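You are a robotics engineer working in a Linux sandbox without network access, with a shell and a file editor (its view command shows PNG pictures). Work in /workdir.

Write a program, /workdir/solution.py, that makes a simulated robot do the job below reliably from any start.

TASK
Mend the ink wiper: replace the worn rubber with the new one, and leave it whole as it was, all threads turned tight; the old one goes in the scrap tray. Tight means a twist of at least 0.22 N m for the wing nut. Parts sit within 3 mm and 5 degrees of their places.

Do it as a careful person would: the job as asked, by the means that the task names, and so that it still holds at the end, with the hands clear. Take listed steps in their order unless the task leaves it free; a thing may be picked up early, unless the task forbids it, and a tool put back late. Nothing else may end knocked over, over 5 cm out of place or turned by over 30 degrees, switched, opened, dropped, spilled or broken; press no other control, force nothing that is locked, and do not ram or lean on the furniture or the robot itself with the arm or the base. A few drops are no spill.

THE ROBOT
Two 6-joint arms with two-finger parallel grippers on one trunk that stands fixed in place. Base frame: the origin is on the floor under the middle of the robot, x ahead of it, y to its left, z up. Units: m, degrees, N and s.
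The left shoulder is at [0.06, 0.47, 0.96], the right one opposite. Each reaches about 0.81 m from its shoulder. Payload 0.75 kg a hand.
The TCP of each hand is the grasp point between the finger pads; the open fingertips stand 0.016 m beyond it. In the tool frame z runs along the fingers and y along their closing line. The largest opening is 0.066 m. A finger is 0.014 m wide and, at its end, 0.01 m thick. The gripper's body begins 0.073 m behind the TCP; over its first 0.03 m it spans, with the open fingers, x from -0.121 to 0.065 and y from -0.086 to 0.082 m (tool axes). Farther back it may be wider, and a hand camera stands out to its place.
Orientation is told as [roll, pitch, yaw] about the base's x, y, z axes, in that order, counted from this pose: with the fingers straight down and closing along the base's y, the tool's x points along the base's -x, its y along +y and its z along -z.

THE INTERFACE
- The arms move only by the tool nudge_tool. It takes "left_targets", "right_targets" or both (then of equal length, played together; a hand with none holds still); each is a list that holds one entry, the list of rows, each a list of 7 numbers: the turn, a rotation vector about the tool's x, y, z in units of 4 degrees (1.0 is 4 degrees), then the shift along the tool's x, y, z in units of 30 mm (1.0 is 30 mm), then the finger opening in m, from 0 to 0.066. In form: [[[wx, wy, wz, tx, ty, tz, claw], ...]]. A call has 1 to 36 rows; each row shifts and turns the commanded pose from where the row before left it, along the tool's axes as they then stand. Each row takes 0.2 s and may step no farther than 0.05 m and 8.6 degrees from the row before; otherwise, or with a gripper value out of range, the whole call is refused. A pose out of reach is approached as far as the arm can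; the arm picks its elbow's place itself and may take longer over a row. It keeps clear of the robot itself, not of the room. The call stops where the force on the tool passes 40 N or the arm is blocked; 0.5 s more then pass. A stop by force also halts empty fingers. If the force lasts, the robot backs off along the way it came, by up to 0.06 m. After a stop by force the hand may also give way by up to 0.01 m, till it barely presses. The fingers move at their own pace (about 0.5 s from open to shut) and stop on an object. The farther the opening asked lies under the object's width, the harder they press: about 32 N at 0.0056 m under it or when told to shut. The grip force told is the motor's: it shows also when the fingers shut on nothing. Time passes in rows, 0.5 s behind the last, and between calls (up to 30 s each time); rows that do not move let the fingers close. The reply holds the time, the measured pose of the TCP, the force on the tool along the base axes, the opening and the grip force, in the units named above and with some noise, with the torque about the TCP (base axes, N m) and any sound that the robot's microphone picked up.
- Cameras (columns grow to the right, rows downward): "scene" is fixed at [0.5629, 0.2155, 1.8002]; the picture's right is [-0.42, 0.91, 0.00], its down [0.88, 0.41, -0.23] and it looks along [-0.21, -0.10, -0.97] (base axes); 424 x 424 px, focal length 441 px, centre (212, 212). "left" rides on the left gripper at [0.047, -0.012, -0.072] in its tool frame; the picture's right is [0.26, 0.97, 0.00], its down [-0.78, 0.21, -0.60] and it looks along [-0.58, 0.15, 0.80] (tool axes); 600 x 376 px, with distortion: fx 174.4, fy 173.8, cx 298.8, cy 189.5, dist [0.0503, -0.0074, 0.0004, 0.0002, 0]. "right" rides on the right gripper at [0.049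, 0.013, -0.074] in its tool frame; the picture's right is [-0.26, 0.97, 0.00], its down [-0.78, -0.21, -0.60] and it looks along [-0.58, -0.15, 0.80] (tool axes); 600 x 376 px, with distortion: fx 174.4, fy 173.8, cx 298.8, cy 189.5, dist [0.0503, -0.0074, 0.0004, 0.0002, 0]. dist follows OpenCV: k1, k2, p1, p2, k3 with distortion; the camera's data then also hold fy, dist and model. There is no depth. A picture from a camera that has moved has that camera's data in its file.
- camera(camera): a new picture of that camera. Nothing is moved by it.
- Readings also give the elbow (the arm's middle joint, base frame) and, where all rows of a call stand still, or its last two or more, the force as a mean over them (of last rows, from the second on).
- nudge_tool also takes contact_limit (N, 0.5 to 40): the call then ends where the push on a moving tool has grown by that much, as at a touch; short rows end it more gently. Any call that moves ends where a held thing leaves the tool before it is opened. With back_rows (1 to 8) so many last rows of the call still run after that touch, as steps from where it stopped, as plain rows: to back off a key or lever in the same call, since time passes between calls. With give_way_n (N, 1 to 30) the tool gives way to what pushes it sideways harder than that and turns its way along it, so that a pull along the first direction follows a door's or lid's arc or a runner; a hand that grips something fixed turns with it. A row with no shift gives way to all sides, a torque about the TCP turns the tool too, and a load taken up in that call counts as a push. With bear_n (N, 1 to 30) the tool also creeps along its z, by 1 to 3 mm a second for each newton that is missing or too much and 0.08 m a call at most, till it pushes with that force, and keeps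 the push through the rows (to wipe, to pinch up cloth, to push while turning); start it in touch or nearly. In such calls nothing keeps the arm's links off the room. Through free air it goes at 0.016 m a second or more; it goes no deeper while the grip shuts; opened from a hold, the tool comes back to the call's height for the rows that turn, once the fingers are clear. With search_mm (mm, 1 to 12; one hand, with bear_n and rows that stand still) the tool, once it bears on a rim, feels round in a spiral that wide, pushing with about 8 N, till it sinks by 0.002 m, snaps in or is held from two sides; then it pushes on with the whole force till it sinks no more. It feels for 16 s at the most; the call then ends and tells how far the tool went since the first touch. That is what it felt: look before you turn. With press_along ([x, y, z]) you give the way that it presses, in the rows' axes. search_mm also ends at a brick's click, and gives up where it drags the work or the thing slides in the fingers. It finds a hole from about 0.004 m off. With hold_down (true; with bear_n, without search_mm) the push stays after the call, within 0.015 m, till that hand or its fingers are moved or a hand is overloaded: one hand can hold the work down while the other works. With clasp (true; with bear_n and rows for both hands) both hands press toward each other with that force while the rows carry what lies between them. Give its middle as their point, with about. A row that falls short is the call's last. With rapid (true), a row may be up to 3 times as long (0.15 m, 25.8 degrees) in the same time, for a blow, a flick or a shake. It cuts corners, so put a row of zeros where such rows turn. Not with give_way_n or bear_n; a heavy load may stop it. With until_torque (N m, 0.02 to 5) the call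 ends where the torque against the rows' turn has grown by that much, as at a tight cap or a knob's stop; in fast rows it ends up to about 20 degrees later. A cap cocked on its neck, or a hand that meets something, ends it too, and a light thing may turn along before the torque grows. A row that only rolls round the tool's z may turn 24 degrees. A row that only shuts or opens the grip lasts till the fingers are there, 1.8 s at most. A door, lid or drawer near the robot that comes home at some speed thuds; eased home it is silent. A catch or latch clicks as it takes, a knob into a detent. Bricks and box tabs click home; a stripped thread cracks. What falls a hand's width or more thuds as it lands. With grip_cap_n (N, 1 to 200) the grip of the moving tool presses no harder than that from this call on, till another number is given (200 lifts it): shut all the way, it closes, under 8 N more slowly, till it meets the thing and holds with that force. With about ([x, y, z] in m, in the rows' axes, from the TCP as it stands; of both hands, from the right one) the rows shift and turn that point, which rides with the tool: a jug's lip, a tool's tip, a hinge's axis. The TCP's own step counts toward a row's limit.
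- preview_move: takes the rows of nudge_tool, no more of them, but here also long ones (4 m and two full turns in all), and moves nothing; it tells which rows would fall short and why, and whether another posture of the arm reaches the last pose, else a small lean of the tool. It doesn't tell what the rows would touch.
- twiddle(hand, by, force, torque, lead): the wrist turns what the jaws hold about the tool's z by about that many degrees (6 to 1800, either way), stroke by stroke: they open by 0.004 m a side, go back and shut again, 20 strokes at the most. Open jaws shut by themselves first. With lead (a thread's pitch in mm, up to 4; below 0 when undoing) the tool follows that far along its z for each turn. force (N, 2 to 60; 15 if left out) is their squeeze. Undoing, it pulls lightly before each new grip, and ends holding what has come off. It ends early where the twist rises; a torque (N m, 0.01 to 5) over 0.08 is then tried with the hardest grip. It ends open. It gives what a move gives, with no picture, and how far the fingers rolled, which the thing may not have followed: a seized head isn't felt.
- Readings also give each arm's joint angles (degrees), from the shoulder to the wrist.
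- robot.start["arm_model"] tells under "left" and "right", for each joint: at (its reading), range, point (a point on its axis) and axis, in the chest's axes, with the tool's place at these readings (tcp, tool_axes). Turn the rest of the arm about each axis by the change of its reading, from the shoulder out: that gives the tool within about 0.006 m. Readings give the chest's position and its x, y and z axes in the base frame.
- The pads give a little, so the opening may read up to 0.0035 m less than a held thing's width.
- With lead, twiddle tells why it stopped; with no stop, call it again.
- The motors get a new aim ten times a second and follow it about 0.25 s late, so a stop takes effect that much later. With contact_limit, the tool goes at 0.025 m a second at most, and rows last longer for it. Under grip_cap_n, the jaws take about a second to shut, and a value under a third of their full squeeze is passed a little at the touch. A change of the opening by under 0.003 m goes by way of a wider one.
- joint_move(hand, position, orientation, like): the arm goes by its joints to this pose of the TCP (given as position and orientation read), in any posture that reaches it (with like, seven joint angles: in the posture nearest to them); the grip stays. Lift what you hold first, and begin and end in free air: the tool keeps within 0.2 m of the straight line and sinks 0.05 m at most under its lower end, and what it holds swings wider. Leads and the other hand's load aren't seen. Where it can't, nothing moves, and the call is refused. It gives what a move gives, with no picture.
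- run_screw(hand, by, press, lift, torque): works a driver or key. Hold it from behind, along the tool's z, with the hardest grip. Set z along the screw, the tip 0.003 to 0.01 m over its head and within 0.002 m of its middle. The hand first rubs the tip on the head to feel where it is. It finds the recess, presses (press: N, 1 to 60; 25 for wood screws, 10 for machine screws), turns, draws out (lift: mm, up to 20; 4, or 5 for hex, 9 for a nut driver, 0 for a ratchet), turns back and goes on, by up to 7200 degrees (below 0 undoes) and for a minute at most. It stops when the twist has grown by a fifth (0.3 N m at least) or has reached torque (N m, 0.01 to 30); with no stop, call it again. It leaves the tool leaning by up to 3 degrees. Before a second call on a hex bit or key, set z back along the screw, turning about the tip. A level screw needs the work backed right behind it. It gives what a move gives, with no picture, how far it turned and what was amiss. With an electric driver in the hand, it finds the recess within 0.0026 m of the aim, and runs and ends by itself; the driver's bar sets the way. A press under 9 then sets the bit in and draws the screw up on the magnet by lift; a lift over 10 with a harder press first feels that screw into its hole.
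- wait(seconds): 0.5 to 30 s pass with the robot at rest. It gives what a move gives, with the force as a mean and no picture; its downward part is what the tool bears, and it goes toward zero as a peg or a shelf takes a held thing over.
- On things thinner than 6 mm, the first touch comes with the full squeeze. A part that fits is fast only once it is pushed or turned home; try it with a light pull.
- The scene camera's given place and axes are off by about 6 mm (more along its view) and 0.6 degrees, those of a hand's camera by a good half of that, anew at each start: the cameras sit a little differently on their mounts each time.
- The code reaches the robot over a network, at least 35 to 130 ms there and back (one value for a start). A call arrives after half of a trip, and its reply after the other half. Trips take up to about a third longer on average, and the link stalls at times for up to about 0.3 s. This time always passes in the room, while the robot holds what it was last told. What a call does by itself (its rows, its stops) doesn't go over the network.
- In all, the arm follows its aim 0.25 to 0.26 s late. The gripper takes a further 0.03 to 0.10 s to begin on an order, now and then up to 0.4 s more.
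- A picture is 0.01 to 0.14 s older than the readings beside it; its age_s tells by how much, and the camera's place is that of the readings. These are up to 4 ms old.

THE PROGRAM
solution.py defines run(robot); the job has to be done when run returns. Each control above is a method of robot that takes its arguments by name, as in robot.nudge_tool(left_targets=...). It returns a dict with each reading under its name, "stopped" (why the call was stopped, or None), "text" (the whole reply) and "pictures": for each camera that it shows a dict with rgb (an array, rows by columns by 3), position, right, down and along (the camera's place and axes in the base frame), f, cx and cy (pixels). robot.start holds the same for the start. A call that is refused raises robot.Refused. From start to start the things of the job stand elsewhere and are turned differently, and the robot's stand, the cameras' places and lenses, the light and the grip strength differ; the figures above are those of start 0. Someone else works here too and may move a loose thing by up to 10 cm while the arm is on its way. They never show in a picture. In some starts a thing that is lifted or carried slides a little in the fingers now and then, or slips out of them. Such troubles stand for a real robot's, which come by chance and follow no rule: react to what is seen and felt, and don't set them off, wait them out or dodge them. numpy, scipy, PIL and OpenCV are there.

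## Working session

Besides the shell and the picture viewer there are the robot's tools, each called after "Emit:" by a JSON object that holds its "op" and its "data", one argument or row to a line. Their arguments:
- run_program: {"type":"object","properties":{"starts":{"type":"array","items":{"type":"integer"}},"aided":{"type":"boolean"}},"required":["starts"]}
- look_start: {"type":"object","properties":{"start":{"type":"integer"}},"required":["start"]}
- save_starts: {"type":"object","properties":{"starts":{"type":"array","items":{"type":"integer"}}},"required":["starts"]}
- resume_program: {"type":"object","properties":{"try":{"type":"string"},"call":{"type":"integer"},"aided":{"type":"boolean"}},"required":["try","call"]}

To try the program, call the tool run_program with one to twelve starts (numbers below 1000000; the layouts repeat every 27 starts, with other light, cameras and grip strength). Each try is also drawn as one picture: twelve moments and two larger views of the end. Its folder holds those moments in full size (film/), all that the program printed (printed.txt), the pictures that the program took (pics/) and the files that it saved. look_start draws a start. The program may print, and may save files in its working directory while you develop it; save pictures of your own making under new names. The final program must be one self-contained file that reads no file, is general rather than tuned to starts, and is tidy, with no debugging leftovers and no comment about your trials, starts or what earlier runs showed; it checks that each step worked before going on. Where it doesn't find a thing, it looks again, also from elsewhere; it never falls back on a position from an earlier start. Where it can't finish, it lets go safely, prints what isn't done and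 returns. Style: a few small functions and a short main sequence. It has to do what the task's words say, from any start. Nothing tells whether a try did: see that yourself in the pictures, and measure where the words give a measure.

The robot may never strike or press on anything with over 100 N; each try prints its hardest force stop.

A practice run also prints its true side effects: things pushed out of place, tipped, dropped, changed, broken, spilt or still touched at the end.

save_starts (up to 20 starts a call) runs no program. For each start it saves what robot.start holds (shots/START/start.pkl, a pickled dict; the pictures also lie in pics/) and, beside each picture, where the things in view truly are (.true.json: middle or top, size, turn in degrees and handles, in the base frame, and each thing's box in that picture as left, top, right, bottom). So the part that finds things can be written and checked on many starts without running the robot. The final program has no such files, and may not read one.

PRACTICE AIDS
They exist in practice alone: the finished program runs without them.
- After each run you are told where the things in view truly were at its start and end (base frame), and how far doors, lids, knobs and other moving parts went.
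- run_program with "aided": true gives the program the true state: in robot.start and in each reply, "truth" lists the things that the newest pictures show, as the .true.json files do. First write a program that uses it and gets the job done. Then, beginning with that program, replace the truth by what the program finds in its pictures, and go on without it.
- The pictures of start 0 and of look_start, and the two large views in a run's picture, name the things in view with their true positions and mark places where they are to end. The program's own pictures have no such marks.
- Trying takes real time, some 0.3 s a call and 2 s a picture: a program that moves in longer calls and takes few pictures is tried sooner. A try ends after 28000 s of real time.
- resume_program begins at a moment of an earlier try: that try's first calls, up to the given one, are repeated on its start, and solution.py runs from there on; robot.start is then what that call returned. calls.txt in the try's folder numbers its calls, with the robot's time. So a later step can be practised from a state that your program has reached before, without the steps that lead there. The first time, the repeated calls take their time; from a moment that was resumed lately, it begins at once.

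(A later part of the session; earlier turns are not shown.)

```bash
cd /workdir/dev; cat p8_main.py p2c_nut.py; cat z_log.py
```

```text
# ---------------------------------------------------------------- the repair


class Job(Threads):
    """The steps of the repair; each may be begun again after a mishap."""

    home = None  # where the wiper lay at first

    def prepare(self):
        """Find the things, true up the arms, and clear the ground round the wiper."""
        self.persist(self.true_up, self.bench.wiper)
        self.home = self.bench.wiper.pose
        if not self.bench.apart(self.bench.new, .02):
            self.persist(self.put_by, self.bench.new)

    def bring(self, part, done, park=False):
        """Move a part toward its end, or with park out of the way, leg by leg till it is seen to be done."""
        for _ in range(9):
            if not self.holds(part):
                arm = self.examine(part)
                if done():
                    return
                if part.boxes is NUT and part.mounted:
                    self.unscrew(part)
                elif leans(self.bench, self.arms, part):
                    self.topple(arm, part)
                else:
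                    leg = next_leg(self.bench, self.arms, part, park)
                    self.take(leg.arm, part, leg.grip)
            if self.holds(part):
                leg = next_leg(self.bench, self.arms, part, park)
                if leg.last and part is not self.bench.worn:
                    (self.start_nut if part.boxes is NUT else self.seat)(leg.arm)
                else:
                    self.lay(leg.arm, leg.goal)
        raise Trouble(f'the {part.name} does not get to its place')

    def put_by(self, part):
        self.bring(part, lambda: self.bench.apart(part, .02 if part is self.bench.new else .004), park=True)

    def throw_out(self, part):
        if not self.holder:
            self.examine(self.bench.tray)
        self.bring(part, self.bench.scrapped)

    def remove(self, part):
        """Throw a part out; while other parts are in the way of that, put it by."""
        try:
            self.throw_out(part)
        except NoWay:
            self.put_by(part)

    def fit(self, part):
        self.bring(part, lambda: part.mounted)

    def fasten(self, nut):
        if nut.mounted and nut.seat[2, 3] > SEATED + .002:
            self.unscrew(nut)
        if not nut.mounted:
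            self.fit(nut)
        self.run_down(nut)
        self.tighten(nut)

    def put_back(self, wiper):
        self.set_down()
        self.shift_wiper(lambda poses: np.array([200 * gap(p, self.home) + angle(p, self.home) / 4 for p in poses]))
        self.examine(wiper)
        if not near(wiper.pose, self.home, .045, 25):
            raise Trouble('the wiper is not back in its place')

    def make_room(self, part, park, rank):
        """Move what bars a part's way; if no one move will do, put by the loose part of this rank in nearness."""
        bench, places = self.bench, (self.bench.place(part), shift(self.bench.edge + .07, 0, BENCH))
        if move := clearing(bench, self.arms, part, park):
            other, leg = move
            self.examine(other)
            return self.carry(other, leg)
        if loose := [p for p in bench.loose if p is not part]:
            other = sorted(loose, key=lambda p: min(gap(p.pose, place) for place in places))[rank % len(loose)]
            old = other.pose
            self.bring(other, lambda: gap(other.pose, old) > .05, park=True)

    def free_hands(self):
        """After a mishap, open the fingers unless they still carry something, and raise them."""
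        for arm in self.arms:
            if arm.held and not arm.held.mounted:
                arm.held.pose = flat(arm.pose @ arm.hold, BENCH)
            if not arm.held or arm.held.mounted or arm.width < .015:
                arm.grip(arm.opening or min(max(arm.width + SLACK, .02), OPEN))
            if arm.pose[2, 3] < CRUISE - .01:
                arm.creep(shift(z=.024) @ arm.pose, .004)
                arm.go(arm.toward(arm.pose, max(CRUISE, arm.pose[2, 3])), pace=.015)

    def set_down(self):
        """Lay down what a hand still carries."""
        if arm := self.holder:
            part = arm.held
            self.lay(arm, part.pose if part.seat is None else next_leg(self.bench, self.arms, part, True).goal)

    def lower(self):
        """As a last resort, let what a hand still carries down where it is."""
        if arm := self.holder:
            arm.creep(shift(z=BENCH + TIP - arm.pose[2, 3]) @ arm.pose)
            self.let_go(arm)

    def persist(self, step, part, ahead=()):
        """Do a step after a fresh look, with the wiper at hand for the parts ahead; after a mishap, begin it again."""
        trouble = None
        for attempt in range(14):
            try:
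                if attempt:
                    self.free_hands()
                    if attempt % 2 == 0 or not self.holds(part):
                        self.set_down()
                self.survey()
                before = self.bench.wiper.pose
                if isinstance(trouble, NoWay) and not self.holder:
                    self.make_room(part, step in (self.put_by, self.remove), attempt - 1)
                if ahead and not self.holder and gap(before, self.bench.wiper.pose) < .015:
                    self.shift_wiper(lambda poses: station_cost(self.bench, self.arms, ahead, poses))
                step(part)
                for arm in self.arms:
                    arm.snags.clear()
                return
            except self.mishaps as mishap:
                print('Beginning again:', trouble := mishap)
                for arm in self.arms:
                    arm.snags.append(arm.pose)
        raise Trouble(f'the work on the {part.name} keeps failing')

    def withdraw(self):
        """Let go of everything and take the hands away."""
        for action in (self.free_hands, self.set_down, self.lower, self.free_hands, self.retire):
            try:
                action()
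            except self.mishaps as trouble:
                print('While withdrawing:', trouble)


def run(robot):
    job = Job(robot)
    bench = job.bench
    steps = [*((job.put_by, nut) for nut in bench.nuts), (job.put_by, bench.bar), (job.remove, bench.worn),
             (job.fit, bench.new), (job.fit, bench.bar), *((job.fasten, nut) for nut in bench.nuts),
             (job.throw_out, bench.worn), (job.put_back, bench.wiper)]
    try:
        job.prepare()
        while steps:
            job.persist(*steps[0], ahead=[part for _, part in steps[:-2]])
            steps.pop(0)
        print('The wiper is mended.')
    except job.mishaps as trouble:
        print(f'Stopped: {trouble}. Not done:', ', '.join(f'{step.__name__} {part.name}' for step, part in steps))
    job.withdraw()
# ---------------------------------------------------------------- a wing nut, by its outline
# Its origin is under the hub, and its x runs along the wings.

WING = np.array([(r, y, z) for r, z in ((4, 4.5), (7, 8), (11, 20), (16, 18.7), (16, 12), (13.6, 7.7))
                 for y in (-1.5, 1.5)]) / 1000
NUT_HULLS = [np.vstack([RING * .0073 + (0, 0, z) for z in (.0016, .0092)]), WING, WING * (-1, 1, 1)]
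NUT_HOLE = RING * .0024 + (0, 0, .008)


def grid(shape):
    return np.mgrid[:shape[0], :shape[1]][::-1].reshape(2, -1).T


def brass(view, pose, reach, others):
    """Around a place: the corner pixel, and +1 where brass shows, -1 where not, 0 where that cannot be told."""
    around = view.pixels(apply(pose, np.vstack([RING * (reach + .024) + (0, 0, z) for z in (-.004, .028)])))
    low = np.clip(around.min(0), 0, np.subtract(view.clear.shape[::-1], 8)).astype(int)
    high = np.clip(around.max(0), low + 8, view.clear.shape[::-1]).astype(int)
    window = np.s_[low[1]:high[1], low[0]:high[0]]
    r, g, b = np.moveaxis(view.rgb[window], -1, 0)
    yellow = np.log((np.minimum(r, g) + 100) / (b + 100))
    behind = cast(others, view.pose[:3, 3], view.rays(grid(r.shape) + low))[1].reshape(*r.shape, 3)
    wood, orange = (cv2.dilate(1. * (behind[..., 0] > k * behind[..., 2]), np.ones((5, 5))) > 0 for k in (1.5, 4))
    plain, votes = (view.clear[window] > 0) & ~orange, np.zeros(r.shape, np.float32)
    for region, usual in ((plain & ~wood, 0), (plain & wood, .2)):
        peak = np.sort(yellow * (plain if usual else region), None)[-int(min(nut_area(view, pose), r.size) / 2)]
        ground = np.percentile(yellow[region], 40) if region.sum() > 200 else usual
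        strength = (yellow[region] - ground) / np.clip(peak - ground, .16, .45)
        votes[region] = np.clip((strength - .5) / .3, np.where(g[region] > 245, -.3, -1), 1)
    size = int(.011 * view.focal[0] / gap(view.pose, pose)) * 2 + 1  # a patch that this disc fits into is no nut
    disc = cv2.getStructuringElement(cv2.MORPH_ELLIPSE, (size, size))
    votes[cv2.dilate(cv2.erode(np.uint8(votes > 0), disc, borderValue=0), disc, iterations=2) > 0] = -.3
    return low, votes


def nut_outline(view, pose, low, shape, zoom=1):
    image = np.zeros(shape, np.uint8)
    for hull, ink in (*((h, 1) for h in NUT_HULLS), (NUT_HOLE, 0)):
        corners = ((view.pixels(apply(pose, hull)) - low + .5) * zoom - .5) * 16
        cv2.fillConvexPoly(image, cv2.convexHull(corners.round().astype(np.int32)), ink, shift=4)
    return image


def nut_area(view, pose):
    return max(nut_outline(view, pose, view.pixels(pose[:3, 3]) - 60, (484, 484), 4).sum() / 16, 2)


def halo(outline):
    """A band around an outline."""
    inner, outer = (cv2.dilate(outline, np.ones((size, size))) for size in (3, 13))
    return np.float32(outer - inner)


def fit_nut(view, guess, reach, swing, others, free=(0, 1, 5)):
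    """Slide and turn a nut on its plane, then trim the free parts of its pose; share tells how well it matches.

    A nut that is sought afar must lie on a surface that shows, and brass-like colour around it counts against it.
    """
    (low, votes), eye, afar = brass(view, guess, reach, others), view.pose[:3, 3], reach > .01
    spots = np.vstack([view.on_plane(grid(votes.shape) + low, guess), np.zeros(3)])
    spots = spots[np.hypot(*spots[:, :2].T) <= reach]
    if afar:
        ways = apply(guess, spots) - eye
        surface = cast([(TABLE, shift(z=BENCH)), *others], eye, unit(ways))[0]
        spots = spots[np.abs(surface - np.linalg.norm(ways, axis=1)) < .005]
    if not len(spots):
        return Fit(guess, 0, 0)
    pixels, (top, start) = view.pixels(apply(guess, spots)) - low, (-np.inf, guess)
    for degrees in np.arange(-swing, swing + 1, 10):
        outline = nut_outline(view, guess @ turn('z', degrees), view.pixels(guess[:3, 3]) - 60, (121, 121))
        score = cv2.filter2D(votes, -1, np.float32(outline), borderType=cv2.BORDER_CONSTANT)
        score = sample(score - afar * cv2.filter2D(np.maximum(votes, 0), -1, halo(outline)), pixels)
        if score.max() > top:
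            top, start = score.max(), guess @ shift(*spots[score.argmax()]) @ turn('z', degrees)
    fine = cv2.resize(votes, None, fx=4, fy=4)

    def overlap(v):
        return (fine * nut_outline(view, start @ twist(v), low, fine.shape, 4)).sum() / 16

    x, steps = np.zeros(6), np.diag([.001] * 3 + [.08] * 3)[list(free)]
    top = overlap(x)
    for size in (2, 2, 1, 1, 1, .5, .5, .25, .25, .12, .12):
        for step in np.vstack([steps, -steps]) * size:
            if (value := overlap(x + step)) > top:
                top, x = value, x + step
    top -= afar * (np.maximum(votes, 0) * halo(nut_outline(view, start @ twist(x), low, votes.shape))).sum()
    return Fit(start @ twist(x), top / nut_area(view, start @ twist(x)), top)
# ---- development logging (not part of the final program)
import pickle, functools, time as _time, traceback
np.set_printoptions(suppress=True,linewidth=220,precision=1)
LOG=open('log.txt','w'); DEPTH=[0]; J=[None]; SHOTS=[]; SENDS=[]; CALLS=[0]; TRUTH={}; LAST=[None]; CLOCK=[0]
def six(T): return np.r_[T[:3,3]*1000,np.degrees(rotvec(T))].round(1)
def log(*a): LOG.write(f'{CLOCK[0]:4.0f} c{CALLS[0]:<4d} '+' '*DEPTH[0]+' '.join(map(str,a))+'\n'); LOG.flush()
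def nm(x): return x.side if isinstance(x,Arm) else x.name+('' if x.boxes is not NUT else str(int(x.seat[0,3]>0))) if isinstance(x,Part) else f'g{x.cost:.1f}' if isinstance(x,Grip) else str(x) if isinstance(x,(int,float,bool)) else getattr(x,'__name__','')
def tpose(t):
    dy={'wiper handle':None,'worn rubber':.0115,'new rubber':.0115}.get(t['name'],0)
    return shift(*t['centre'])@turn('z',t['yaw'])@shift(y=dy or 0)
def trs(*names): return ' '.join(f"{t['name'].split()[0]}{(np.array(t['centre'])*1000).round(1)}y{t.get('yaw')}t{t.get('tilt')}" for n in names for t in TRUTH.get(n,[]))
class Spy:
    def __init__(s,r): s.r=r; s.start=SAVED['start'] if RESUME else r.start; s.Refused=r.Refused
    def __getattr__(s,k):
        f=getattr(s.r,k)
        def g(**kw):
            CALLS[0]+=1; rep=f(**kw); LAST[0]=rep; CLOCK[0]=rep.get('t',CLOCK[0])
            if rep.get('truth'):
                for n in {t['name'] for t in rep['truth']}: TRUTH[n]=[t for t in rep['truth'] if t['name']==n]
            if rep.get('stopped'): log('STOP',rep['stopped'][:110])
            for l in rep.get('text','').split('\n'):
                if 'sound' in l or 'heard' in l: log('SOUND',l[:100])
            return rep
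        return g
def traced(cls,name,after=None,before=True):
    f=getattr(cls,name)
    @functools.wraps(f)
    def g(self,*a,**k):
        if before: log(name,*[nm(x) for x in a]); DEPTH[0]+=1
        try: r=f(self,*a,**k)
        except Trouble as e:
            if not getattr(e,'told',0): log('TROUBLE',e); e.told=1
            raise
        finally: DEPTH[0]-=before
        if after: log(name,'->',after(self,r,*a))
        return r
    setattr(cls,name,g)
for n in 'survey take topple lay seat examine unscrew start_nut run_down tighten approach poise free_hands'.split(): traced(Job,n)
_persist=Job.persist
def persist(self,step,part,ahead=()):
    J[0]=self; STEP[0]+=1
    if RESUME and STEP[0]==1:
        for p,q in zip(self.bench.parts,SAVED['first']): p.pose=q
    if STEP[0]==2: FIRST.extend(p.pose for p in self.bench.parts)
    if RESUME and STEP[0]<SAVED['step']: return
    if RESUME and STEP[0]==SAVED['step']:
        for p,d in zip(self.bench.parts,SAVED['parts']): p.__dict__.update(d)
        for a,d in zip(self.arms,SAVED['arms']): a.__dict__.update(d)
        self.bench.edge=SAVED['edge']; CALLS[0]=SAVED['call']
    pickle.dump(dict(step=STEP[0],call=CALLS[0],edge=self.bench.edge,first=FIRST,start={k:v for k,v in self.robot.start.items() if k!='truth'},parts=[{k:getattr(p,k) for k in('pose','seat','mounted','lost')} for p in self.bench.parts],arms=[{k:getattr(a,k) for k in('skew','offset','bias','mount','adrift','command','opening','q','read','width')} for a in self.arms]),open(f'state{CALLS[0]}.pkl','wb'))
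    log('=====',step.__name__,nm(part)); return _persist(self,step,part,ahead)
Job.persist=persist
STEP=[0]; FIRST=[]; SAVED=pickle.load(open(RESUME,'rb')) if RESUME else None
def plain(x): return [plain(y) for y in x] if isinstance(x,(list,tuple)) else {k:plain(v) for k,v in x.items()} if isinstance(x,dict) else x
FIT=[None]
_fe,_fn=fit_edges,fit_nut
def fit_edges(*a,**k): f=_fe(*a,**k); FIT.append(f); return f
def fit_nut(*a,**k): f=_fn(*a,**k); FIT.append(f); return f
def best():
    fs=[f for f in FIT if f]; FIT.clear()
    if not fs: return ''
    f=max(fs,key=lambda f:f.share*f.count); return f's{f.share:.2f} n{f.count:.0f} k{len(fs)}'
_locate=Bench.locate
def locate(self,view,part,others,*a):
    FIT.clear(); SHOTS[-1]['fits'].append(('locate',part.name,self.shape(part),part.pose,others,view.pose))
    f=_locate(self,view,part,others,*a); p=f.pose; k=len(FIT); FIT.clear()
    SHOTS[-1]['found'].append((self.shape(part),p,view.pose)); log('locate',nm(part),six(inv(part.pose)@p),f's{f.share:.2f} n{f.count:.0f} k{k}',*([six(p)[[0,1,2,5]],trs(part.name)] if part is not self.wiper else [])); return f
Bench.locate=locate
_regard=Job.regard
def regard(self,arm,view):
    FIT.clear(); h=arm.hold; SHOTS[-1]['fits'].append(('regard',arm.held.name,self.bench.shape(arm.held),arm.pose@h,self.others(arm,arm.held),view.pose))
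    try: _regard(self,arm,view)
    finally:
        SHOTS[-1]['found'].append((self.bench.shape(arm.held),arm.pose@arm.hold,view.pose))
        log('regard',six(inv(h)@arm.hold),best(),'rel',six(inv(self.bench.wiper.pose)@arm.pose@arm.hold),'true',rel(arm.held))
Job.regard=regard
def rel(part):
    if 'wiper handle' not in TRUTH or part.name not in TRUTH: return ''
    w=TRUTH['wiper handle'][0]; W=shift(*w['centre'][:2],BENCH)@turn('z',w['yaw'])@shift(y=-.02375)
    return ' '.join(f"{six(inv(W)@tpose(t))[[0,1,2,5]]}t{t['tilt']}" for t in TRUTH[part.name])
traced(Job,'size_up',lambda s,r,arm,nut,*d: f'{six(nut.seat)[[2,5]]} fit z {(FIT[-1].pose[2,3]-BENCH)*1000:.1f} s{FIT[-1].share:.2f} true {rel(nut)}',False)
traced(Job,'wind',lambda s,r,arm,nut,*a: f'{r} roll {arm.roll:.0f} z {nut.seat[2,3]*1000:.1f} w{arm.width*1000:.1f} T{arm.reply[arm.side+"_torque"][2]} F{arm.reply[arm.side+"_wrist_force"]}',False)
traced(Job,'close_on',lambda s,r,arm,*a: f'w{arm.width*1000:.1f}',False) if 0 else None
traced(Job,'comes_off',lambda s,r,arm,nut: f'{r} {six(inv(s.bench.wiper.pose)@nut.pose)} true {rel(nut)}',False)
traced(Bench,'relate',lambda s,r,v,p: f'{p.mounted} {six(inv(s.wiper.pose)@p.pose)} true {rel(p)}',False)
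traced(Job,'perch',lambda s,r,arm,stud: f'{r} hold {six(inv(arm.hold))}',False)
traced(Job,'let_go',lambda s,r,arm: '',False)
_let=Job.let_go
def let_go(self,arm):
    log('release lead',round(arm.roll-np.degrees(arm.command[5]),2),'T',arm.reply[arm.side+'_torque'][2],'F',arm.reply[arm.side+'_wrist_force'],'w',arm.width); _let.__wrapped__(self,arm)
Job.let_go=let_go
_close=Job.close_on
def close_on(self,arm,part,width):
    try: _close(self,arm,part,width)
    finally:
        if not (part.boxes is NUT and part.mounted and width>.01 and arm.held): log('closed',f'w{arm.width*1000:.1f}',six(inv(self.bench.place(part))@arm.pose)[:3])
Job.close_on=close_on
_creep=Arm.creep
def creep(self,target,pace=.003):
    z=self.pose[2,3]; r=_creep(self,target,pace); log('creep',f'{(z-BENCH)*1000:.1f}>{(self.pose[2,3]-BENCH)*1000:.1f} of {(target[2,3]-BENCH)*1000:.1f}','TOUCH' if r else '',(self.miss(target)*(1000,1000,57)).round(1),f'tilt{np.degrees(np.arccos(min(1,self.pose[:3,2]@target[:3,2]))):.1f} b{np.degrees(self.bias[1:3]).round(2).tolist()}'); return r
Arm.creep=creep
_look=Arm.look
def look(self):
    v=_look(self); SHOTS.append(dict(call=CALLS[0],side=self.side,tool=self.pose,mount=self.mount,width=self.width,fits=[],found=[],truth=LAST[0].get('truth'))); return v
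Arm.look=look
_fm=find_mount
def find_mount(shots,told):
    m,s=_fm(shots,told); log('mount',six(inv(told)@m),round(s,2)); return m,s
traced(Job,'true_up',lambda s,r,w: ' '.join(f'{six(frame(a.skew,a.offset))}' for a in s.arms)+f' board {six(s.bench.board.pose)[[0,1,5]]} {trs("spares board")} edge {s.bench.edge:.3f}',False)
_wl=wiper_leg
def wiper_leg(bench,arms,cost):
    r=_wl(bench,arms,cost)
    if r: log('wiper_leg',nm(r.arm),nm(r.grip),six(inv(bench.wiper.pose)@r.goal))
    return r
_nl=next_leg
def next_leg(bench,arms,part,park=False,*a):
    if a: log('tight spots')
    r=_nl(bench,arms,part,park,*a); log('leg',nm(r.arm),nm(r.grip),six(r.goal)[[0,1,2,5]],r.last); return r
_upd=Bench.update
def update(self,view,parts):
    old=[p.pose for p in parts]; m=_upd(self,view,parts)
    for p,o in zip(parts,old):
        if p.pose is not o: log('update',nm(p),six(p.pose)[[0,1,2,5]],trs(p.name))
    if m: log('missing',*map(nm,m))
    return m
Bench.update=update
_send=Arm.send
def send(self,commands,opening=None,**o):
    r=_send(self,commands,opening,**o); import sys
    SENDS.append(dict(call=CALLS[0],t=CLOCK[0],by=sys._getframe(1).f_code.co_name,side=self.side,command=self.command,q=self.q,J=self.forward(self.q)[1],F=self.reply[self.side+'_wrist_force'],T=self.reply[self.side+'_torque'],load=self.load,sag=self.sag(self.q),bias=self.bias.copy(),z=self.pose[2,3],held=self.held.name if self.held else ''))
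    if DETAIL and self.pose[2,3]<BENCH+.065 and J[0]:
        import sys; w=TRUTH['wiper handle'][0]
        log('  .',sys._getframe(1).f_code.co_name,((self.pose[:3,3]-(0,0,BENCH))*1000).round(1),'lean',(self.pose[:2,2]*57.3).round(1),f'r{self.roll:.0f} w{self.width*1000:.0f} lead',np.degrees(self.command-self.q).round(2).tolist(),'F',self.reply[self.side+'_wrist_force'],'W',(np.array(w['centre'])*1000).round(1),w['yaw'],w['tilt'])
    return r
Arm.send=send
_run=run
def run(robot):
    t=_time.time()
    try: _run(Spy(robot))
    except KeyboardInterrupt: pass
    except Exception: log(traceback.format_exc()[-900:]); print('crashed')
    log('END real',round(_time.time()-t)); pickle.dump(plain(SHOTS),open('shots.pkl','wb')); pickle.dump(SENDS,open('sends.pkl','wb'))
```

```bash
cd /workdir/dev; cat p2_vision.py p2b_fingers.py
```

```text
# ---------------------------------------------------------------- the parts, as boxes
# Each has x along its length, y toward the handle's grip, and its origin underneath, between the studs.

Box = namedtuple('Box', 'low high stuff radius hole', defaults=(0.0, 0.0))
BENCH = 0.75
STUD, STUD_TOP = 0.055, 0.033
BED, THICK = 0.010, 0.008
SEATED, FREE, PITCH = 0.026, 0.032, 0.001  # a nut's height when tight and when off its thread
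HANDLE = [Box((-.09, -.0135, 0), (.09, .031, BED), 'wood'),
          Box((-.09, .014, BED), (-.02, .031, .018), 'wood'),
          Box((.02, .014, BED), (.09, .031, .018), 'wood'),
          Box((-.09, .031, 0), (.09, .061, .028), 'wood', radius=.005),
          *(Box((x - .003, -.003, BED), (x + .003, .003, STUD_TOP), 'stud') for x in (-STUD, STUD))]
WORN = [Box((-.09, -.0365, 0), (.09, .0135, THICK), 'worn')]
NEW = [Box((-.09, -.0365, 0), (.09, .0135, THICK), 'new', hole=.0035)]
BAR = [Box((-.09, -.013, 0), (.09, .013, THICK), 'steel', hole=.0035)]
NUT = [Box((-.016, -.016, 0), (.016, .016, .02), 'nut')]
HELD_NUT = [Box((-.008, -.008, 0), (.008, .008, .01), 'nut'), Box((-.017, -.003, .004), (.017, .003, .021), 'nut')]
TRAY = [Box((-.115, -.055, 0), (.115, .055, .004), 'red'),
        *(Box((-.115, y - .002, 0), (.115, y + .002, .03), 'red') for y in (-.053, .053)),
        *(Box((x - .002, -.055, 0), (x + .002, .055, .03), 'red') for x in (-.113, .113))]
BOARD = [Box((-.11, -.08, 0), (.11, .08, .008), 'bench'),
         *(Box((x - .0055, -.053, .008), (x + .0055, .053, .018), 'ridge') for x in (-.076, .076))]
TABLE = [Box((-2, -2, -.01), (2, 2, 0), 'bench')]
RING = np.array([(np.cos(a), np.sin(a), 0) for a in np.arange(16) * np.pi / 8])
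UNDRAWN = ('stud', 'nut')  # their boxes only hide what is behind them
# Rough colour of the top and of the sides.
COLOURS = {'bench': [(115, 112, 108)] * 2, 'wood': [(220, 155, 100), (120, 80, 45)],
           'worn': [(245, 150, 55), (140, 70, 20)], 'new': [(80, 165, 105), (40, 95, 58)],
           'steel': [(235, 230, 228), (115, 100, 90)], 'red': [(200, 80, 75), (130, 40, 40)],
           'ridge': [(240, 200, 150), (140, 100, 60)], 'stud': [(np.nan,) * 3] * 2, 'nut': [(200, np.nan, 40)] * 2}


def extent(box, degrees):
    """How wide and how high a box stands when it is tilted about its length."""
    return (np.abs(turn('x', degrees)[:3, :3]) @ np.subtract(box.high, box.low))[1:]


def placed(boxes, x=0, y=0, z=0):
    return [b._replace(low=np.add(b.low, (x, y, z)), high=np.add(b.high, (x, y, z))) for b in boxes]


# ---------------------------------------------------------------- pictures


class View:
    """A picture with its lens, and with the camera's place in the base frame."""

    def __init__(self, picture):
        self.rgb = picture['rgb'].astype(np.float32)
        self.focal = np.array([picture['f'], picture.get('fy', picture['f'])])
        self.centre = np.array([picture['cx'], picture['cy']])
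        self.dist = np.array(picture.get('dist', np.zeros(5)), float)
        axes = np.array([picture['right'], picture['down'], picture['along']]).T
        self.pose = frame(Rotation.from_matrix(axes).as_matrix(), picture['position'])
        self.clear = np.ones(self.rgb.shape[:2], np.float32)

    def pixels(self, points):
        """Where points of the base frame show."""
        p = apply(inv(self.pose), points)
        x, y = (p[..., i] / np.maximum(p[..., 2], 1e-3) for i in (0, 1))
        k1, k2, p1, p2, k3 = self.dist
        r = np.minimum(x * x + y * y, 6)
        g = 1 + r * (k1 + r * (k2 + r * k3))
        bent = [x * g + 2 * p1 * x * y + p2 * (r + 2 * x * x), y * g + p1 * (r + 2 * y * y) + 2 * p2 * x * y]
        return np.stack(bent, -1) * self.focal + self.centre

    def rays(self, pixels):
        lens = np.array([[self.focal[0], 0, self.centre[0]], [0, self.focal[1], self.centre[1]], [0, 0, 1]])
        flat = cv2.undistortPointsIter(np.asarray(pixels, float).reshape(-1, 1, 2), lens, self.dist,
                                       None, None, (cv2.TERM_CRITERIA_COUNT, 12, 0)).reshape(-1, 2)
        return unit(np.c_[flat, np.ones(len(flat))] @ self.pose[:3, :3].T)

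    def on_plane(self, pixels, plane):
        """Where these pixels lie on the x-y plane of a frame, in that frame."""
        eye, rays = apply(inv(plane), self.pose[:3, 3]), self.rays(pixels) @ plane[:3, :3]
        return eye - rays * (eye[2] / rays[:, 2:])

    def shows(self, pixels):
        return sample(self.clear, pixels) > .99


def sample(image, pixels):
    if image.ndim == 3:
        return np.stack([sample(image[..., c], pixels) for c in range(image.shape[2])], -1)
    return map_coordinates(image, [pixels[..., 1], pixels[..., 0]], order=1)


def cast(bodies, eye, rays):
    """The distance at which each ray meets a box of these (boxes, pose) pairs, and the colour there."""
    far = np.full(len(rays), np.inf)
    colour = np.tile(np.array(COLOURS['bench'][0], float), (len(rays), 1))
    for boxes, pose in bodies:
        start, ways = apply(inv(pose), eye), rays @ pose[:3, :3] + 1e-12
        for box in boxes:
            a = (np.add(box.low, .3 * box.radius) - start) / ways
            b = (np.subtract(box.high, .3 * box.radius) - start) / ways
            entry = np.minimum(a, b)
            near = entry.max(1)
            hit = (near > 0) & (near < np.maximum(a, b).min(1)) & (near < far)
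            far[hit] = near[hit]
            (top, side), face = np.array(COLOURS[box.stuff], float), entry.argmax(1)[hit]
            upward = -np.sign(ways[hit, face]) * pose[2, face]
            colour[hit] = side + np.maximum(upward, 0)[:, None] * (top - side)
            x, y, _ = (start + ways * near[:, None]).T
            colour[hit & (np.hypot(np.abs(x) - STUD, y) < box.hole)] = 40
    return far, colour


def box_edges(box, eye, spacing):
    """Points along the edges of a box that face the eye, each with its edge's direction."""
    corners = np.array([np.add(box.low, box.radius), np.subtract(box.high, box.radius)])
    faces = np.array([eye < corners[0], eye > corners[1]])
    for x in (-STUD, STUD) if box.hole else ():
        yield np.c_[RING * box.hole + (x, 0, box.high[2]), np.roll(RING, 4, 0)]
    for axis in range(3):
        i, j = (axis + 1) % 3, (axis + 2) % 3
        along = np.arange(corners[0, axis] + .002, corners[1, axis] - .0015, spacing / (1 if axis == 0 else 2))
        for a, b in ((0, 0), (0, 1), (1, 0), (1, 1)):
            seen = int(faces[a, i]) + int(faces[b, j])
            if seen == 0 or (seen == 2 and box.radius) or not len(along):
                continue
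            points, way, out = np.zeros((len(along), 3)), np.eye(3)[axis], np.zeros(3)
            points[:, axis], points[:, i], points[:, j] = along, corners[a, i], corners[b, j]
            out[i], out[j] = 2 * a - 1, 2 * b - 1
            side = unit(np.cross(way, points[0] - eye))
            yield np.c_[points + box.radius * side * np.sign(side @ out), np.tile(way, (len(along), 1))]


def across(view, points, ways):
    """The pixels of edge points, and the direction across each edge in the picture."""
    pixels = view.pixels(points)
    run = unit(view.pixels(points + 1e-4 * ways) - pixels)
    return pixels, np.c_[run[:, 1], -run[:, 0]]


def expected_edges(view, boxes, pose, others):
    """A body's visible edge points with their edges' directions, the change of colour across each, and its weight."""
    eye, bodies = view.pose[:3, 3], [(boxes, pose), *others]
    found = np.vstack([np.c_[e, np.full(len(e), box.radius)] for box in boxes if box.stuff not in UNDRAWN
                       for e in box_edges(box, apply(inv(pose), eye), .003)])
    points = apply(pose, found[:, :3])
    pixels, normals = across(view, points, found[:, 3:6] @ pose[:3, :3].T)
    distance = np.linalg.norm(points - eye, axis=1)
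    free = cast(bodies, eye, unit(points - eye))[0] > distance - .002 - found[:, 6]
    free &= view.shows(pixels - 3 * normals) & view.shows(pixels + 3 * normals)
    slack = (.5 * found[:, 6] * view.focal[0] / distance)[free, None]  # a rounded edge lies off its box's
    found, pixels, normals = found[free], pixels[free], normals[free]
    if not len(found):
        return found, normals, np.zeros((0, 3)), np.zeros(0)
    a, b, c, d = (cast(bodies, eye, view.rays(pixels + (k + np.sign(k) * slack) * normals))[1]
                  for k in (-3, -1.2, 1.2, 3))
    keep = np.abs(c - b).sum(1) > 40
    alone = np.where(np.abs(a - b).sum(1) + np.abs(d - c).sum(1) < 1, 1, .4)
    return found[keep], normals[keep], (c - b)[keep], alone[keep]


def snap(view, pixels, normals, change, reach):
    """The offset from each pixel to the likeliest step of the expected kind, and whether there is one."""
    probe = change - .8 * change.mean(1, keepdims=True)
    probe /= (probe * change).sum(1, keepdims=True)
    steps = np.arange(-reach - 2, reach + 2.01, .5)
    profile = (sample(view.rgb, pixels[:, None] + normals[:, None] * steps[:, None]) * probe[:, None]).sum(2)
    rise, steps = profile[:, 4:] - profile[:, :-4], steps[2:-2]
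    peak = (rise[:, 1:-1] >= rise[:, :-2]) & (rise[:, 1:-1] > rise[:, 2:])
    score = np.where(peak, rise[:, 1:-1] * np.exp(-.5 * (steps[1:-1] / reach) ** 2), 0)
    n, k = np.arange(len(pixels)), score.argmax(1) + 1
    a, b, c = rise[n, k - 1], rise[n, k], rise[n, k + 1]
    offset = steps[k] + .25 * (a - c) / np.minimum(a - 2 * b + c, -1e-9)
    return offset, (score.max(1) > .12) & view.shows(pixels + normals * offset[:, None])


def settle(misses, scatter, weights, scale, x):
    """Robust least squares for a small twist x, kept near zero by its likely scatter."""
    for _ in range(4):
        miss = misses(x)
        slope = np.stack([(misses(x + d) - miss) / 1e-6 for d in 1e-6 * np.eye(len(x))], 1)
        w = weights / (1 + (miss / scale) ** 2) ** 2 / max(scale, 1) ** 2
        normal = slope.T @ (slope * w[:, None]) + np.diag(1 / np.square(scatter))
        x = x - np.linalg.solve(normal, slope.T @ (w * miss) + x / np.square(scatter))
    return x, misses(x)


Fit = namedtuple('Fit', 'pose share count')
# How far a body may be off its guess, along and about its axes; its height and tilt are known more or less well.
UNSURE, FAIR, SURE = ((.01, .01, z, tilt, tilt, .1) for z, tilt in ((.01, .1), (.003, .015), (.0006, .003)))
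LYING, IN_GRIP = (.01, .01, .01, .02, .1, .1), (.006, .002, .003, .04, .1, .02)


def fit_edges(view, boxes, guess, others, scatter):
    """Refine a body's pose by its edges; share tells how many were met, of those along it and across it alike."""
    x = np.zeros(6)
    for reach in (8, 8, 6, 4, 3, 2, 2):
        edges, normals, change, alone = expected_edges(view, boxes, guess @ twist(x), others)
        points, lengthwise = edges[:, :3], edges[:, 3] == 1
        if len(points) < 12:
            return Fit(guess, 0, 0)
        pixels = view.pixels(apply(guess @ twist(x), points))
        offset, met = snap(view, pixels, normals, change, reach)
        pixels += normals * offset[:, None]
        x, miss = settle(lambda v: ((view.pixels(apply(guess @ twist(v), points)) - pixels) * normals).sum(1),
                         scatter, met * alone, reach / 2.5, x)
    good = met & (np.abs(miss) < 1)
    shares = [np.average(good[kind], weights=alone[kind]) if kind.sum() > 5 else .3
              for kind in (lengthwise, ~lengthwise)]
    return Fit(guess @ twist(x), np.mean(shares), int(good.sum()))


def plan(view, plane, half, grain):
    """The picture as seen from straight above a plane (rows along its y), and where it is known."""
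    x, y = np.meshgrid(*(np.arange(-h, h + grain / 2, grain) for h in np.broadcast_to(half, 2)))
    points = apply(plane, np.stack([x, y, 0 * x], -1))
    pixels = view.pixels(points)
    ahead = unit(points - view.pose[:3, 3]) @ view.pose[:3, 2] > .4
    return sample(view.rgb, pixels), view.shows(pixels) & ahead


def kinds(rgb, known, grain):
    """Masks of the colours that matter, judged against the grey of the bench."""
    level = rgb.mean(-1)
    dull = known & (np.ptp(rgb, axis=-1) < .3 * level) & (level > 30) & (level < 200)
    grey = np.median(rgb[dull], 0) if dull.sum() > 30 else np.full(3, 110.)
    r, g, b = np.moveaxis(rgb * grey.mean() / grey, -1, 0)
    warm = (r - b > .2 * r + 8) & (g - b > .28 * (r - b)) & (r > .9 * g)
    ground = cv2.morphologyEx(r, cv2.MORPH_OPEN, np.ones((int(.011 / grain) * 2 + 1,) * 2))
    masks = {'ridge': (r > 1.2 * ground + 8) & (r > 1.05 * b) & (g > .72 * r) & (g < 1.05 * r),
             'wood': warm, 'worn': warm * np.where(b < .38 * r, 1, .6), 'new': g - np.maximum(r, .9 * b) > .14 * g + 4,
             'red': (r - b > .25 * r + 8) & ~warm & (r > 1.3 * g),
             'steel': (level > min(1.35 * grey.mean(), 225)) & (np.abs(r - b) < .2 * r + 8) & (g < 1.1 * r)}
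    return {name: 1. * mask * known for name, mask in masks.items()}


def stencil(boxes, degrees, grain):
    """For each stuff, where a turned body shows it from above; 'rim' is a band around the body."""
    n = int(.125 / grain)
    x, y = np.meshgrid(*[np.arange(-n, n + 1) * grain] * 2)
    p = np.stack([x, y], -1) @ turn('z', degrees)[:2, :2]
    tops, rim = {}, np.zeros(x.shape, bool)
    for box in sorted(boxes, key=lambda b: b.high[2]):
        outside = np.maximum(box.low[:2] - p, p - box.high[:2]).max(-1)
        tops = {stuff: mask & (outside > 0) for stuff, mask in tops.items()}
        tops[box.stuff] = tops.get(box.stuff, False) | (outside <= 0)
        rim |= outside < .01
    return tops, rim & ~np.any(list(tops.values()), 0)


def search(view, boxes, plane, reach, swing, grain=.002):
    """Slide and turn a body's outline over a plane to where the colours match; the pose and the match."""
    boxes = [b for b in boxes if b.stuff not in (*UNDRAWN, 'bench')]
    height = max(b.high[2] for b in boxes) - .002
    rgb, known = plan(view, plane @ shift(z=height), np.add(reach, int(.125 / grain) * grain), grain)
    masks, best = kinds(rgb, known, grain), (-np.inf, None)
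    coloured = np.max([masks[b.stuff] for b in boxes if b.stuff != 'steel'] or [masks['steel']], 0) == 1
    for degrees in np.arange(-swing, swing + .5, min(swing / 4, 4)):
        tops, rim = stencil(boxes, degrees, grain)
        layers = [(masks[stuff] - known * (masks[stuff] + masks['new'] == 0), top) for stuff, top in tops.items()]
        layers.append((-1. * coloured, rim))
        score = sum(cv2.matchTemplate(a.astype(np.float32), b.astype(np.float32), cv2.TM_CCORR) for a, b in layers)
        row, column = np.unravel_index(score.argmax(), score.shape)
        x, y = (np.array([column, row]) - (np.array(score.shape[::-1]) - 1) / 2) * grain
        match = score.max() / sum(top.sum() for top in tops.values())
        if match > best[0]:
            best = match, plane @ shift(x, y) @ turn('z', degrees)
    return best[1], best[0]


def leaning(view, boxes, level):
    """Poses in which a strip that shows about at this level pose may stand on the bench and lean on something."""
    middle, eye = shift(*np.add(*boxes[0][:2]) / 2), view.pose[:3, 3]
    ray = (level @ middle)[:3, 3] - eye
    for tilt in (32, -32, 55, -55, 80, -80):
        height = BENCH + extent(boxes[0], tilt)[1] / 2
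        plane = shift(*eye + ray * (height - eye[2]) / ray[2]) @ turn('xz', (tilt, heading(level))) @ inv(middle)
        pose = search(view, boxes, plane, .03, 4)[0]
        yield right_way_round(view, pose) if boxes is NEW else pose


def right_way_round(view, pose):
    """Of the two ways that a rubber may lie in its outline, the one that has its holes on the dark spots."""
    level = cv2.GaussianBlur(view.rgb[..., 1], (0, 0), .7)
    patch = np.vstack([RING * r for r in (0, .002, .004, .006)])

    def darkness(way):
        around = [sample(level, view.pixels(apply(way, patch + (x, 0, THICK)))) + 1 for x in (-STUD, STUD)]
        return sum(1 - a.min() / np.median(a[-16:]) for a in around if a.min() > 1)

    return max(pose, pose @ shift(y=NEW[0].low[1] + NEW[0].high[1]) @ turn('z', 180), key=darkness)
# ---------------------------------------------------------------- the fingers in the hand's own pictures
# Points of one finger in the tool frame, in mm, with y counted from its pad.

FINGER_EDGES = [((-.8, 0, 16), (6.8, 0, 16), (0, 0, 1), 8),  # from, to, outward, samples
                ((-2.8, .2, 13.7), (-22.4, 5.5, -41.5), (-1, 0, 0), 24),
                ((8.4, 2.8, 13.8), (13.5, 13.9, -11.5), (1, 0, 0), 14)]
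FINGER_HULLS = [[(-2.5, 0, 16.5), (8.5, 0, 16.5), (8.5, 2.5, 16.5), (14, 15, -11), (-23, 5, -42), (-23, 20, -42),
                 (15, 0, -30), (15, 20, -30)],
                [(x, y, z) for y in (14, 46) for x, z in ((5, -12), (14, -16), (18, -23), (19, -31), (-23, -45))],
                [(x, y, z) for y in (0, 46) for x, z in ((15, -30), (-23, -42), (-23, -75), (15, -58))]]


def both_fingers(points, width):
    points = np.asarray(points) / 1000 + (0, .508 * width - .0001, 0)
    return points, points * (1, -1, 1)


def finger_edges(view, width):
    """Outline points of the fingers, their pixels, and the outward directions there (view in the tool frame)."""
    line = np.vstack([np.linspace(a, b, n) for a, b, _, n in FINGER_EDGES])
    ways = np.vstack([np.tile(np.subtract(b, a), (n, 1)) for a, b, _, n in FINGER_EDGES])
    outward = np.vstack([np.tile(out, (n, 1)) for _, _, out, n in FINGER_EDGES * 2])
    points = np.vstack(both_fingers(line, width))
    pixels, normals = across(view, points, unit(np.vstack([ways, ways * (1, -1, 1)])))
    sense = np.sign(((view.pixels(points + 1e-4 * outward) - pixels) * normals).sum(1, keepdims=True))
    return points, pixels, normals * sense


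def find_mount(shots, told):
    """The camera's true pose on the hand, from (view, finger opening) pairs; and the share of edges met."""
    offsets = np.stack(np.meshgrid(*[np.arange(-.0135, .014, .0015)] * 3), -1).reshape(-1, 1, 3)
    score = 0
    for view, width in shots:
        view.pose = told
        points, _, normals = finger_edges(view, width)
        level, pixels = np.log(cv2.GaussianBlur(view.rgb.max(2), (0, 0), 1.5) + 20), view.pixels(points - offsets)
        score += np.minimum(sample(level, pixels + 3 * normals) - sample(level, pixels - 3 * normals), .5).sum(1)
    guess, x = shift(*offsets[score.argmax(), 0]) @ told, np.zeros(6)
    for reach in (5, 4, 3, 2, 2):
        marks, met = [], []
        for view, width in shots:
            view.pose = guess @ twist(x)
            points, pixels, normals = finger_edges(view, width)
            offset, seen = snap(view, pixels, normals, np.full((len(points), 3), 70.), reach)
            pixels += normals * offset[:, None]
            marks.append((view, points, pixels, normals))
            met.extend(seen & (sample(view.rgb, pixels - 2.5 * normals).max(1) < 120))
        x, miss = settle(lambda v: np.concatenate([((w.pixels(apply(w.pose @ inv(guess @ twist(v)), p)) - q) * n).sum(1)
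                                                   for w, p, q, n in marks]),
                         np.repeat([.004, .006], 3), 4. * np.array(met), reach / 4, x)
    return guess @ twist(x), np.mean(np.array(met) & (np.abs(miss) < .7))


def mask_fingers(view, tool, width):
    for hull in FINGER_HULLS:
        for points in both_fingers(hull, width):
            cv2.fillConvexPoly(view.clear, cv2.convexHull(view.pixels(apply(tool, points)).round().astype(np.int32)), 0)
```

```bash
cd /workdir/dev; cat an92.py; cat sub.py; cat plansim2.py; cat lg.sh; ls /workdir/runs | tail -30
```

```text
import pickle,glob,numpy as np
np.set_printoptions(suppress=True,precision=1,linewidth=200)
rows=[]; other=[]
for f in sorted(glob.glob('/workdir/runs/03*/sends.pkl')):
    S=pickle.load(open(f,'rb')); k=1
    while k<len(S):
        if S[k]['held'] and S[k-1]['by']=='grip' and not S[k-1]['held'] and S[k]['side']==S[k-1]['side'] and S[k]['by']=='steer':
            j=k
            while j<len(S) and S[j]['by']=='steer' and j<k+12: j+=1
            L=S[k:j]; lead=np.degrees([s['command'][1]-s['q'][1] for s in L]); J=S[k]['J']
            t=abs(J[2,1]); e=t-abs(J[2,2]); w=t-abs(J[2,4])*0; q=S[k]['q']
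            (rows if S[k]['held']=='wiper' else other).append((round(t,3),round(e,3),round(abs(J[2,4]),3),lead.min().round(1),len(L),f.split('/')[3],S[k]['call'],S[k]['held']))
            k=j
        k+=1
for r in sorted(rows)[-26:]: print(*r)
print()
for r in sorted(other)[-16:]: print(*r)
def sub(f,*pairs):
    s=open(f).read()
    for a,b in pairs:
        assert s.count(a)>=1,(f,a)
        s=s.replace(a,b)
    open(f,'w').write(s)
def between(f,a,b,new):
    s=open(f).read(); i=s.index(a); j=s.index(b,i) if b else len(s)
    open(f,'w').write(s[:i]+new+s[j:])
"""Offline run of the planning from real first states. usage: plansim2.py seed jig chaos [layouts...]"""
exec(open('/workdir/dev/dbg.py').read())
for f in ('p6_job.py','p7_nuts.py','p8_main.py'): exec(open('/workdir/dev/'+f).read())
import time
cv2.setNumThreads(1)
INIT=pickle.load(open('init.pkl','rb')); ims=[]; seed=int(sys.argv[1]); JIG=float(sys.argv[2]); CHAOS=float(sys.argv[3]); LAYS=list(map(int,sys.argv[4:]))
Arm.go=lambda *a,**k:None
POOL=[pickle.load(open(i['state'],'rb'))['arms'] for i in INIT if 'state5.' not in i['state']]
class R:
    class Refused(Exception): pass
def noise(d=.002,a=1.2): return shift(*rng.normal(0,d,2))@turn('z',rng.normal(0,a))
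def draw(b,p,c): cv2.drawContours(im,cv2.findContours((relief([(b.shape(p),p.pose)],0)>BENCH).astype(np.uint8),1,1)[0],-1,c,2)
def tag(p): return {'wiper':'W','worn rubber':'old','new rubber':'new','clamp bar':'bar','wing nut':'nut'}[p.name]
class Sim(Job):
    def true_up(self,w):
        b=self.bench
        for p,d in zip(b.parts,S['parts']): p.__dict__.update(pickle.loads(pickle.dumps(d)))
        for a,d in zip(self.arms,S['arms']): a.__dict__.update(d); a.skew0=POOL[rng.integers(len(POOL))][int(a.side=='right')]['skew']; a.offset=a.offset+rng.normal(0,.004,3)*(1,1,0)
        b.edge=S['edge']; b.chart(v); self.true_new=I['new']
        for p in (b.wiper,b.tray)+((b.new,) if I['new'][2,3]<BENCH+.003 and abs(I['new'][2,1])+abs(I['new'][2,0])<.04 else ()):
            old=p.pose
            if p is b.new: continue
            g=b.rests(p,np.array([flat(old,BENCH)@noise(JIG,JIG*500) for _ in range(20)]),.003)
            if len(g) and JIG: p.pose=g[0]
        im[b.clutter]=im[b.clutter]//2+np.array([120,0,0],np.uint8)
    def survey(self,*s):
        for a in self.arms:
            if hasattr(a,'skew0'): a.skew=turn('xy',rng.normal(0,1,2))[:3,:3]@a.skew0
    def examine(self,p):
        b=self.bench
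        if p is b.new and self.true_new is not None: p.pose,self.true_new=self.true_new,None
        if p.seat is not None and not p.mounted and rng.random()<CHAOS and p is not b.worn:
            g=b.rests(p,np.array([shift(*rng.uniform(-.07,.07,2))@flat(p.pose,BENCH)@noise(0,20) for _ in range(30)]),.002)
            if len(g): p.pose=g[0]; out.append('(moved)')
        return min(self.arms,key=lambda a:gap(shift(*a.shoulder),b.place(p)))
    def retire(self,*a): pass
    def free_hands(self): pass
    def lower(self): pass
    def topple(self,arm,part): push_over(self.bench,arm,part); part.pose=flat(part.pose,BENCH); out.append('TOPPLE')
    def take(self,arm,part,grip):
        if part is self.bench.new: self.true_new=None
        part.pose=self.bench.place(part); part.mounted=False; arm.held,arm.hold=part,inv(grip.pose)@noise(.001,.7); out.append(f'{tag(part)}:{arm.side[0]}{grip.cost:.1f}')
        arm.read=frame(arm.skew.T@(part.pose@grip.pose)[:3,:3],(part.pose@grip.pose)[:3,3]-arm.offset)
    def lay(self,arm,goal):
        p=arm.held
        if p is self.bench.wiper: out[-1]+=f'({gap(goal,p.pose)*1000:.0f},{angle(goal,p.pose):.0f})'
        p.pose=goal@noise(); arm.held=None; draw(self.bench,p,{'W':(0,255,255),'old':(0,128,255),'new':(0,255,0)}.get(tag(p),(255,255,255)))
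    def seat(self,arm): arm.held.mounted=True; arm.held=None; out[-1]+='S'
    start_nut=seat
    def approach(self,nut,*a):
        arm=min(self.arms,key=lambda a:nut_effort(a,self.bench.place(nut))); e=nut_effort(arm,self.bench.place(nut))
        if np.isinf(e): raise NoWay('a wing nut is out of reach')
        return arm,e
    def unscrew(self,nut):
        arm,e=self.approach(nut); self.take(arm,nut,min((g for g,in NUT_GRIPS[:2]),key=lambda g:abs(arm.roll_for(self.bench.place(nut)@g.pose)))); out[-1]=f'U{arm.side[0]}{e:.1f}'
    def run_down(self,nut): arm,e=self.approach(nut); out[-1]+=f'{arm.side[0]}{e:.1f}'
    def tighten(self,nut): nut.tight=True
    def withdraw(self):
        b=self.bench; out.append(f'home {gap(b.wiper.pose,self.home)*1000:.0f},{angle(b.wiper.pose,self.home):.0f}')
        for p in b.parts:
            if not p.mounted: draw(b,p,(255,0,255))
exec(open('simhook.py').read())
Job=Sim; _print=print
def print(*a):
    t=' '.join(map(str,a)).replace('Beginning again: ','!').replace('there is no way to move the ','noway ').replace('The wiper is mended.','OK')[:40]
    out.append(t)
for seed,(k,I) in product(range(seed,seed+99),enumerate(INIT)):
    if LAYS and I['layout'] not in LAYS or 'state5.' in I['state'] and I['layout'] not in (5,7,9): continue
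    S=pickle.load(open(I['state'],'rb')); rng=np.random.default_rng(k+100*seed); r=R(); r.start=S['start']; out=[]; t=time.time()
    v=load(I['scene'])
    im=np.clip(plan(v,MAP,MAP_HALF,MAP_GRAIN)[0][:,:,::-1],0,255).astype(np.uint8).copy()
    run(r); _print(f"{seed}_{k} L{I['layout']}",'GOOD' if 'OK' in out else 'FAIL',sum(o[0]=='!' for o in out),len([o for o in out if o[0] not in '!(']),' '.join(out),f'[{time.time()-t:.0f}s]',flush=True)
    if 'OK' not in out: cv2.imwrite(f'simfail_{seed}_{k}.png',im[::-1])
#!/bin/bash
# usage: lg.sh run_start from to [width] [exclude-regex]
awk '{$1=$1};1' /workdir/runs/$1/log.txt | sed -E 's/ d\[[^]]*\]//; s/ b\[[^]]*\]//; s/ +/ /g; s/\[ /[/g; s/ \]/]/g; s/\.([] ])/\1/g' | sed -E "s#^(c?[0-9]+) c([0-9]+)#\1 c\2 #" | cut -d" " -f2- | awk -v a=$2 -v b=$3 '{c=substr($1,2)+0} c>=a && c<=b' | grep -vE "${5:-XXXX}" | cut -c1-${4:-150}
033_start130
033_start131
034_start270
034_start272
034_start273
034_start275
034_start276
034_start278
034_start279
034_start281
034_start282
034_start285
034_start288
034_start292
035_start272
035_start275
035_start279
035_start288
036_start275
036_start279
036_start288
036_start302
036_start304
036_start306
036_start315
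036_start318
036_start319
036_start329
036_start331
036_start333
```

```bash
cd /workdir/dev; timeout 300 python an92.py | tail -60
```

```text
0.578 0.282 0.011 -2.8 4 036_start331 664 wiper
0.579 0.274 0.023 -3.4 5 031_start81 52 wiper
0.581 0.257 0.048 -3.1 6 031_start90 1578 wiper
0.581 0.27 0.031 -3.5 7 036_start333 1377 wiper
0.583 0.276 0.025 -3.6 6 031_start86 61 wiper
0.583 0.277 0.023 -3.4 6 036_start302 54 wiper
0.584 0.277 0.023 -3.3 6 035_start275 48 wiper
0.584 0.277 0.024 -3.3 5 036_start329 54 wiper
0.584 0.278 0.023 -2.9 5 032_start86 49 wiper
0.585 0.277 0.025 -3.3 5 032_start32 53 wiper
0.591 0.287 0.013 -3.1 5 031_start90 48 wiper
0.593 0.274 0.03 -3.1 7 036_start333 307 wiper
0.596 0.284 0.027 -3.1 6 036_start329 891 wiper
0.599 0.278 0.027 -3.2 8 035_start279 507 wiper
0.603 0.276 0.042 -3.1 6 036_start275 1565 wiper
0.608 0.283 0.035 -3.1 4 036_start275 246 wiper
0.61 0.275 0.048 -3.2 6 036_start279 1525 wiper
0.624 0.283 0.058 -3.4 6 031_start83 128 wiper
0.625 0.283 0.058 -4.4 8 035_start272 194 wiper
0.639 0.283 0.075 -5.8 12 036_start319 1693 wiper
0.64 0.289 0.051 -5.1 11 036_start275 1445 wiper
0.644 0.287 0.058 -5.5 12 036_start275 2124 wiper
0.684 0.296 0.097 -4.4 9 036_start306 53 wiper
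0.684 0.297 0.096 -4.7 9 036_start279 50 wiper
0.686 0.297 0.096 -4.0 7 036_start333 52 wiper
0.686 0.297 0.097 -4.0 6 035_start279 49 wiper

0.649 0.293 0.058 -3.0 11 036_start304 571 worn rubber
0.65 0.289 0.074 -2.6 6 035_start275 848 clamp bar
0.65 0.294 0.058 -2.9 11 032_start88 685 worn rubber
0.656 0.291 0.084 -2.9 9 032_start34 788 clamp bar
0.656 0.296 0.071 -3.0 7 032_start34 1014 new rubber
0.658 0.286 0.097 -2.8 5 035_start279 1125 wing nut
0.659 0.291 0.076 -2.9 8 036_start329 1639 worn rubber
0.661 0.287 0.099 -2.6 6 035_start279 936 wing nut
0.661 0.291 0.087 -2.8 6 036_start275 974 clamp bar
0.662 0.298 0.073 -2.9 6 033_start115 744 clamp bar
0.663 0.296 0.069 -2.8 12 033_start115 600 worn rubber
0.664 0.287 0.097 -2.9 12 032_start46 519 worn rubber
0.667 0.29 0.091 -3.0 11 033_start127 474 worn rubber
0.669 0.297 0.071 -2.9 9 036_start275 2052 worn rubber
0.67 0.292 0.095 -2.8 7 036_start302 825 clamp bar
0.678 0.294 0.096 -2.6 12 032_start46 637 worn rubber
```

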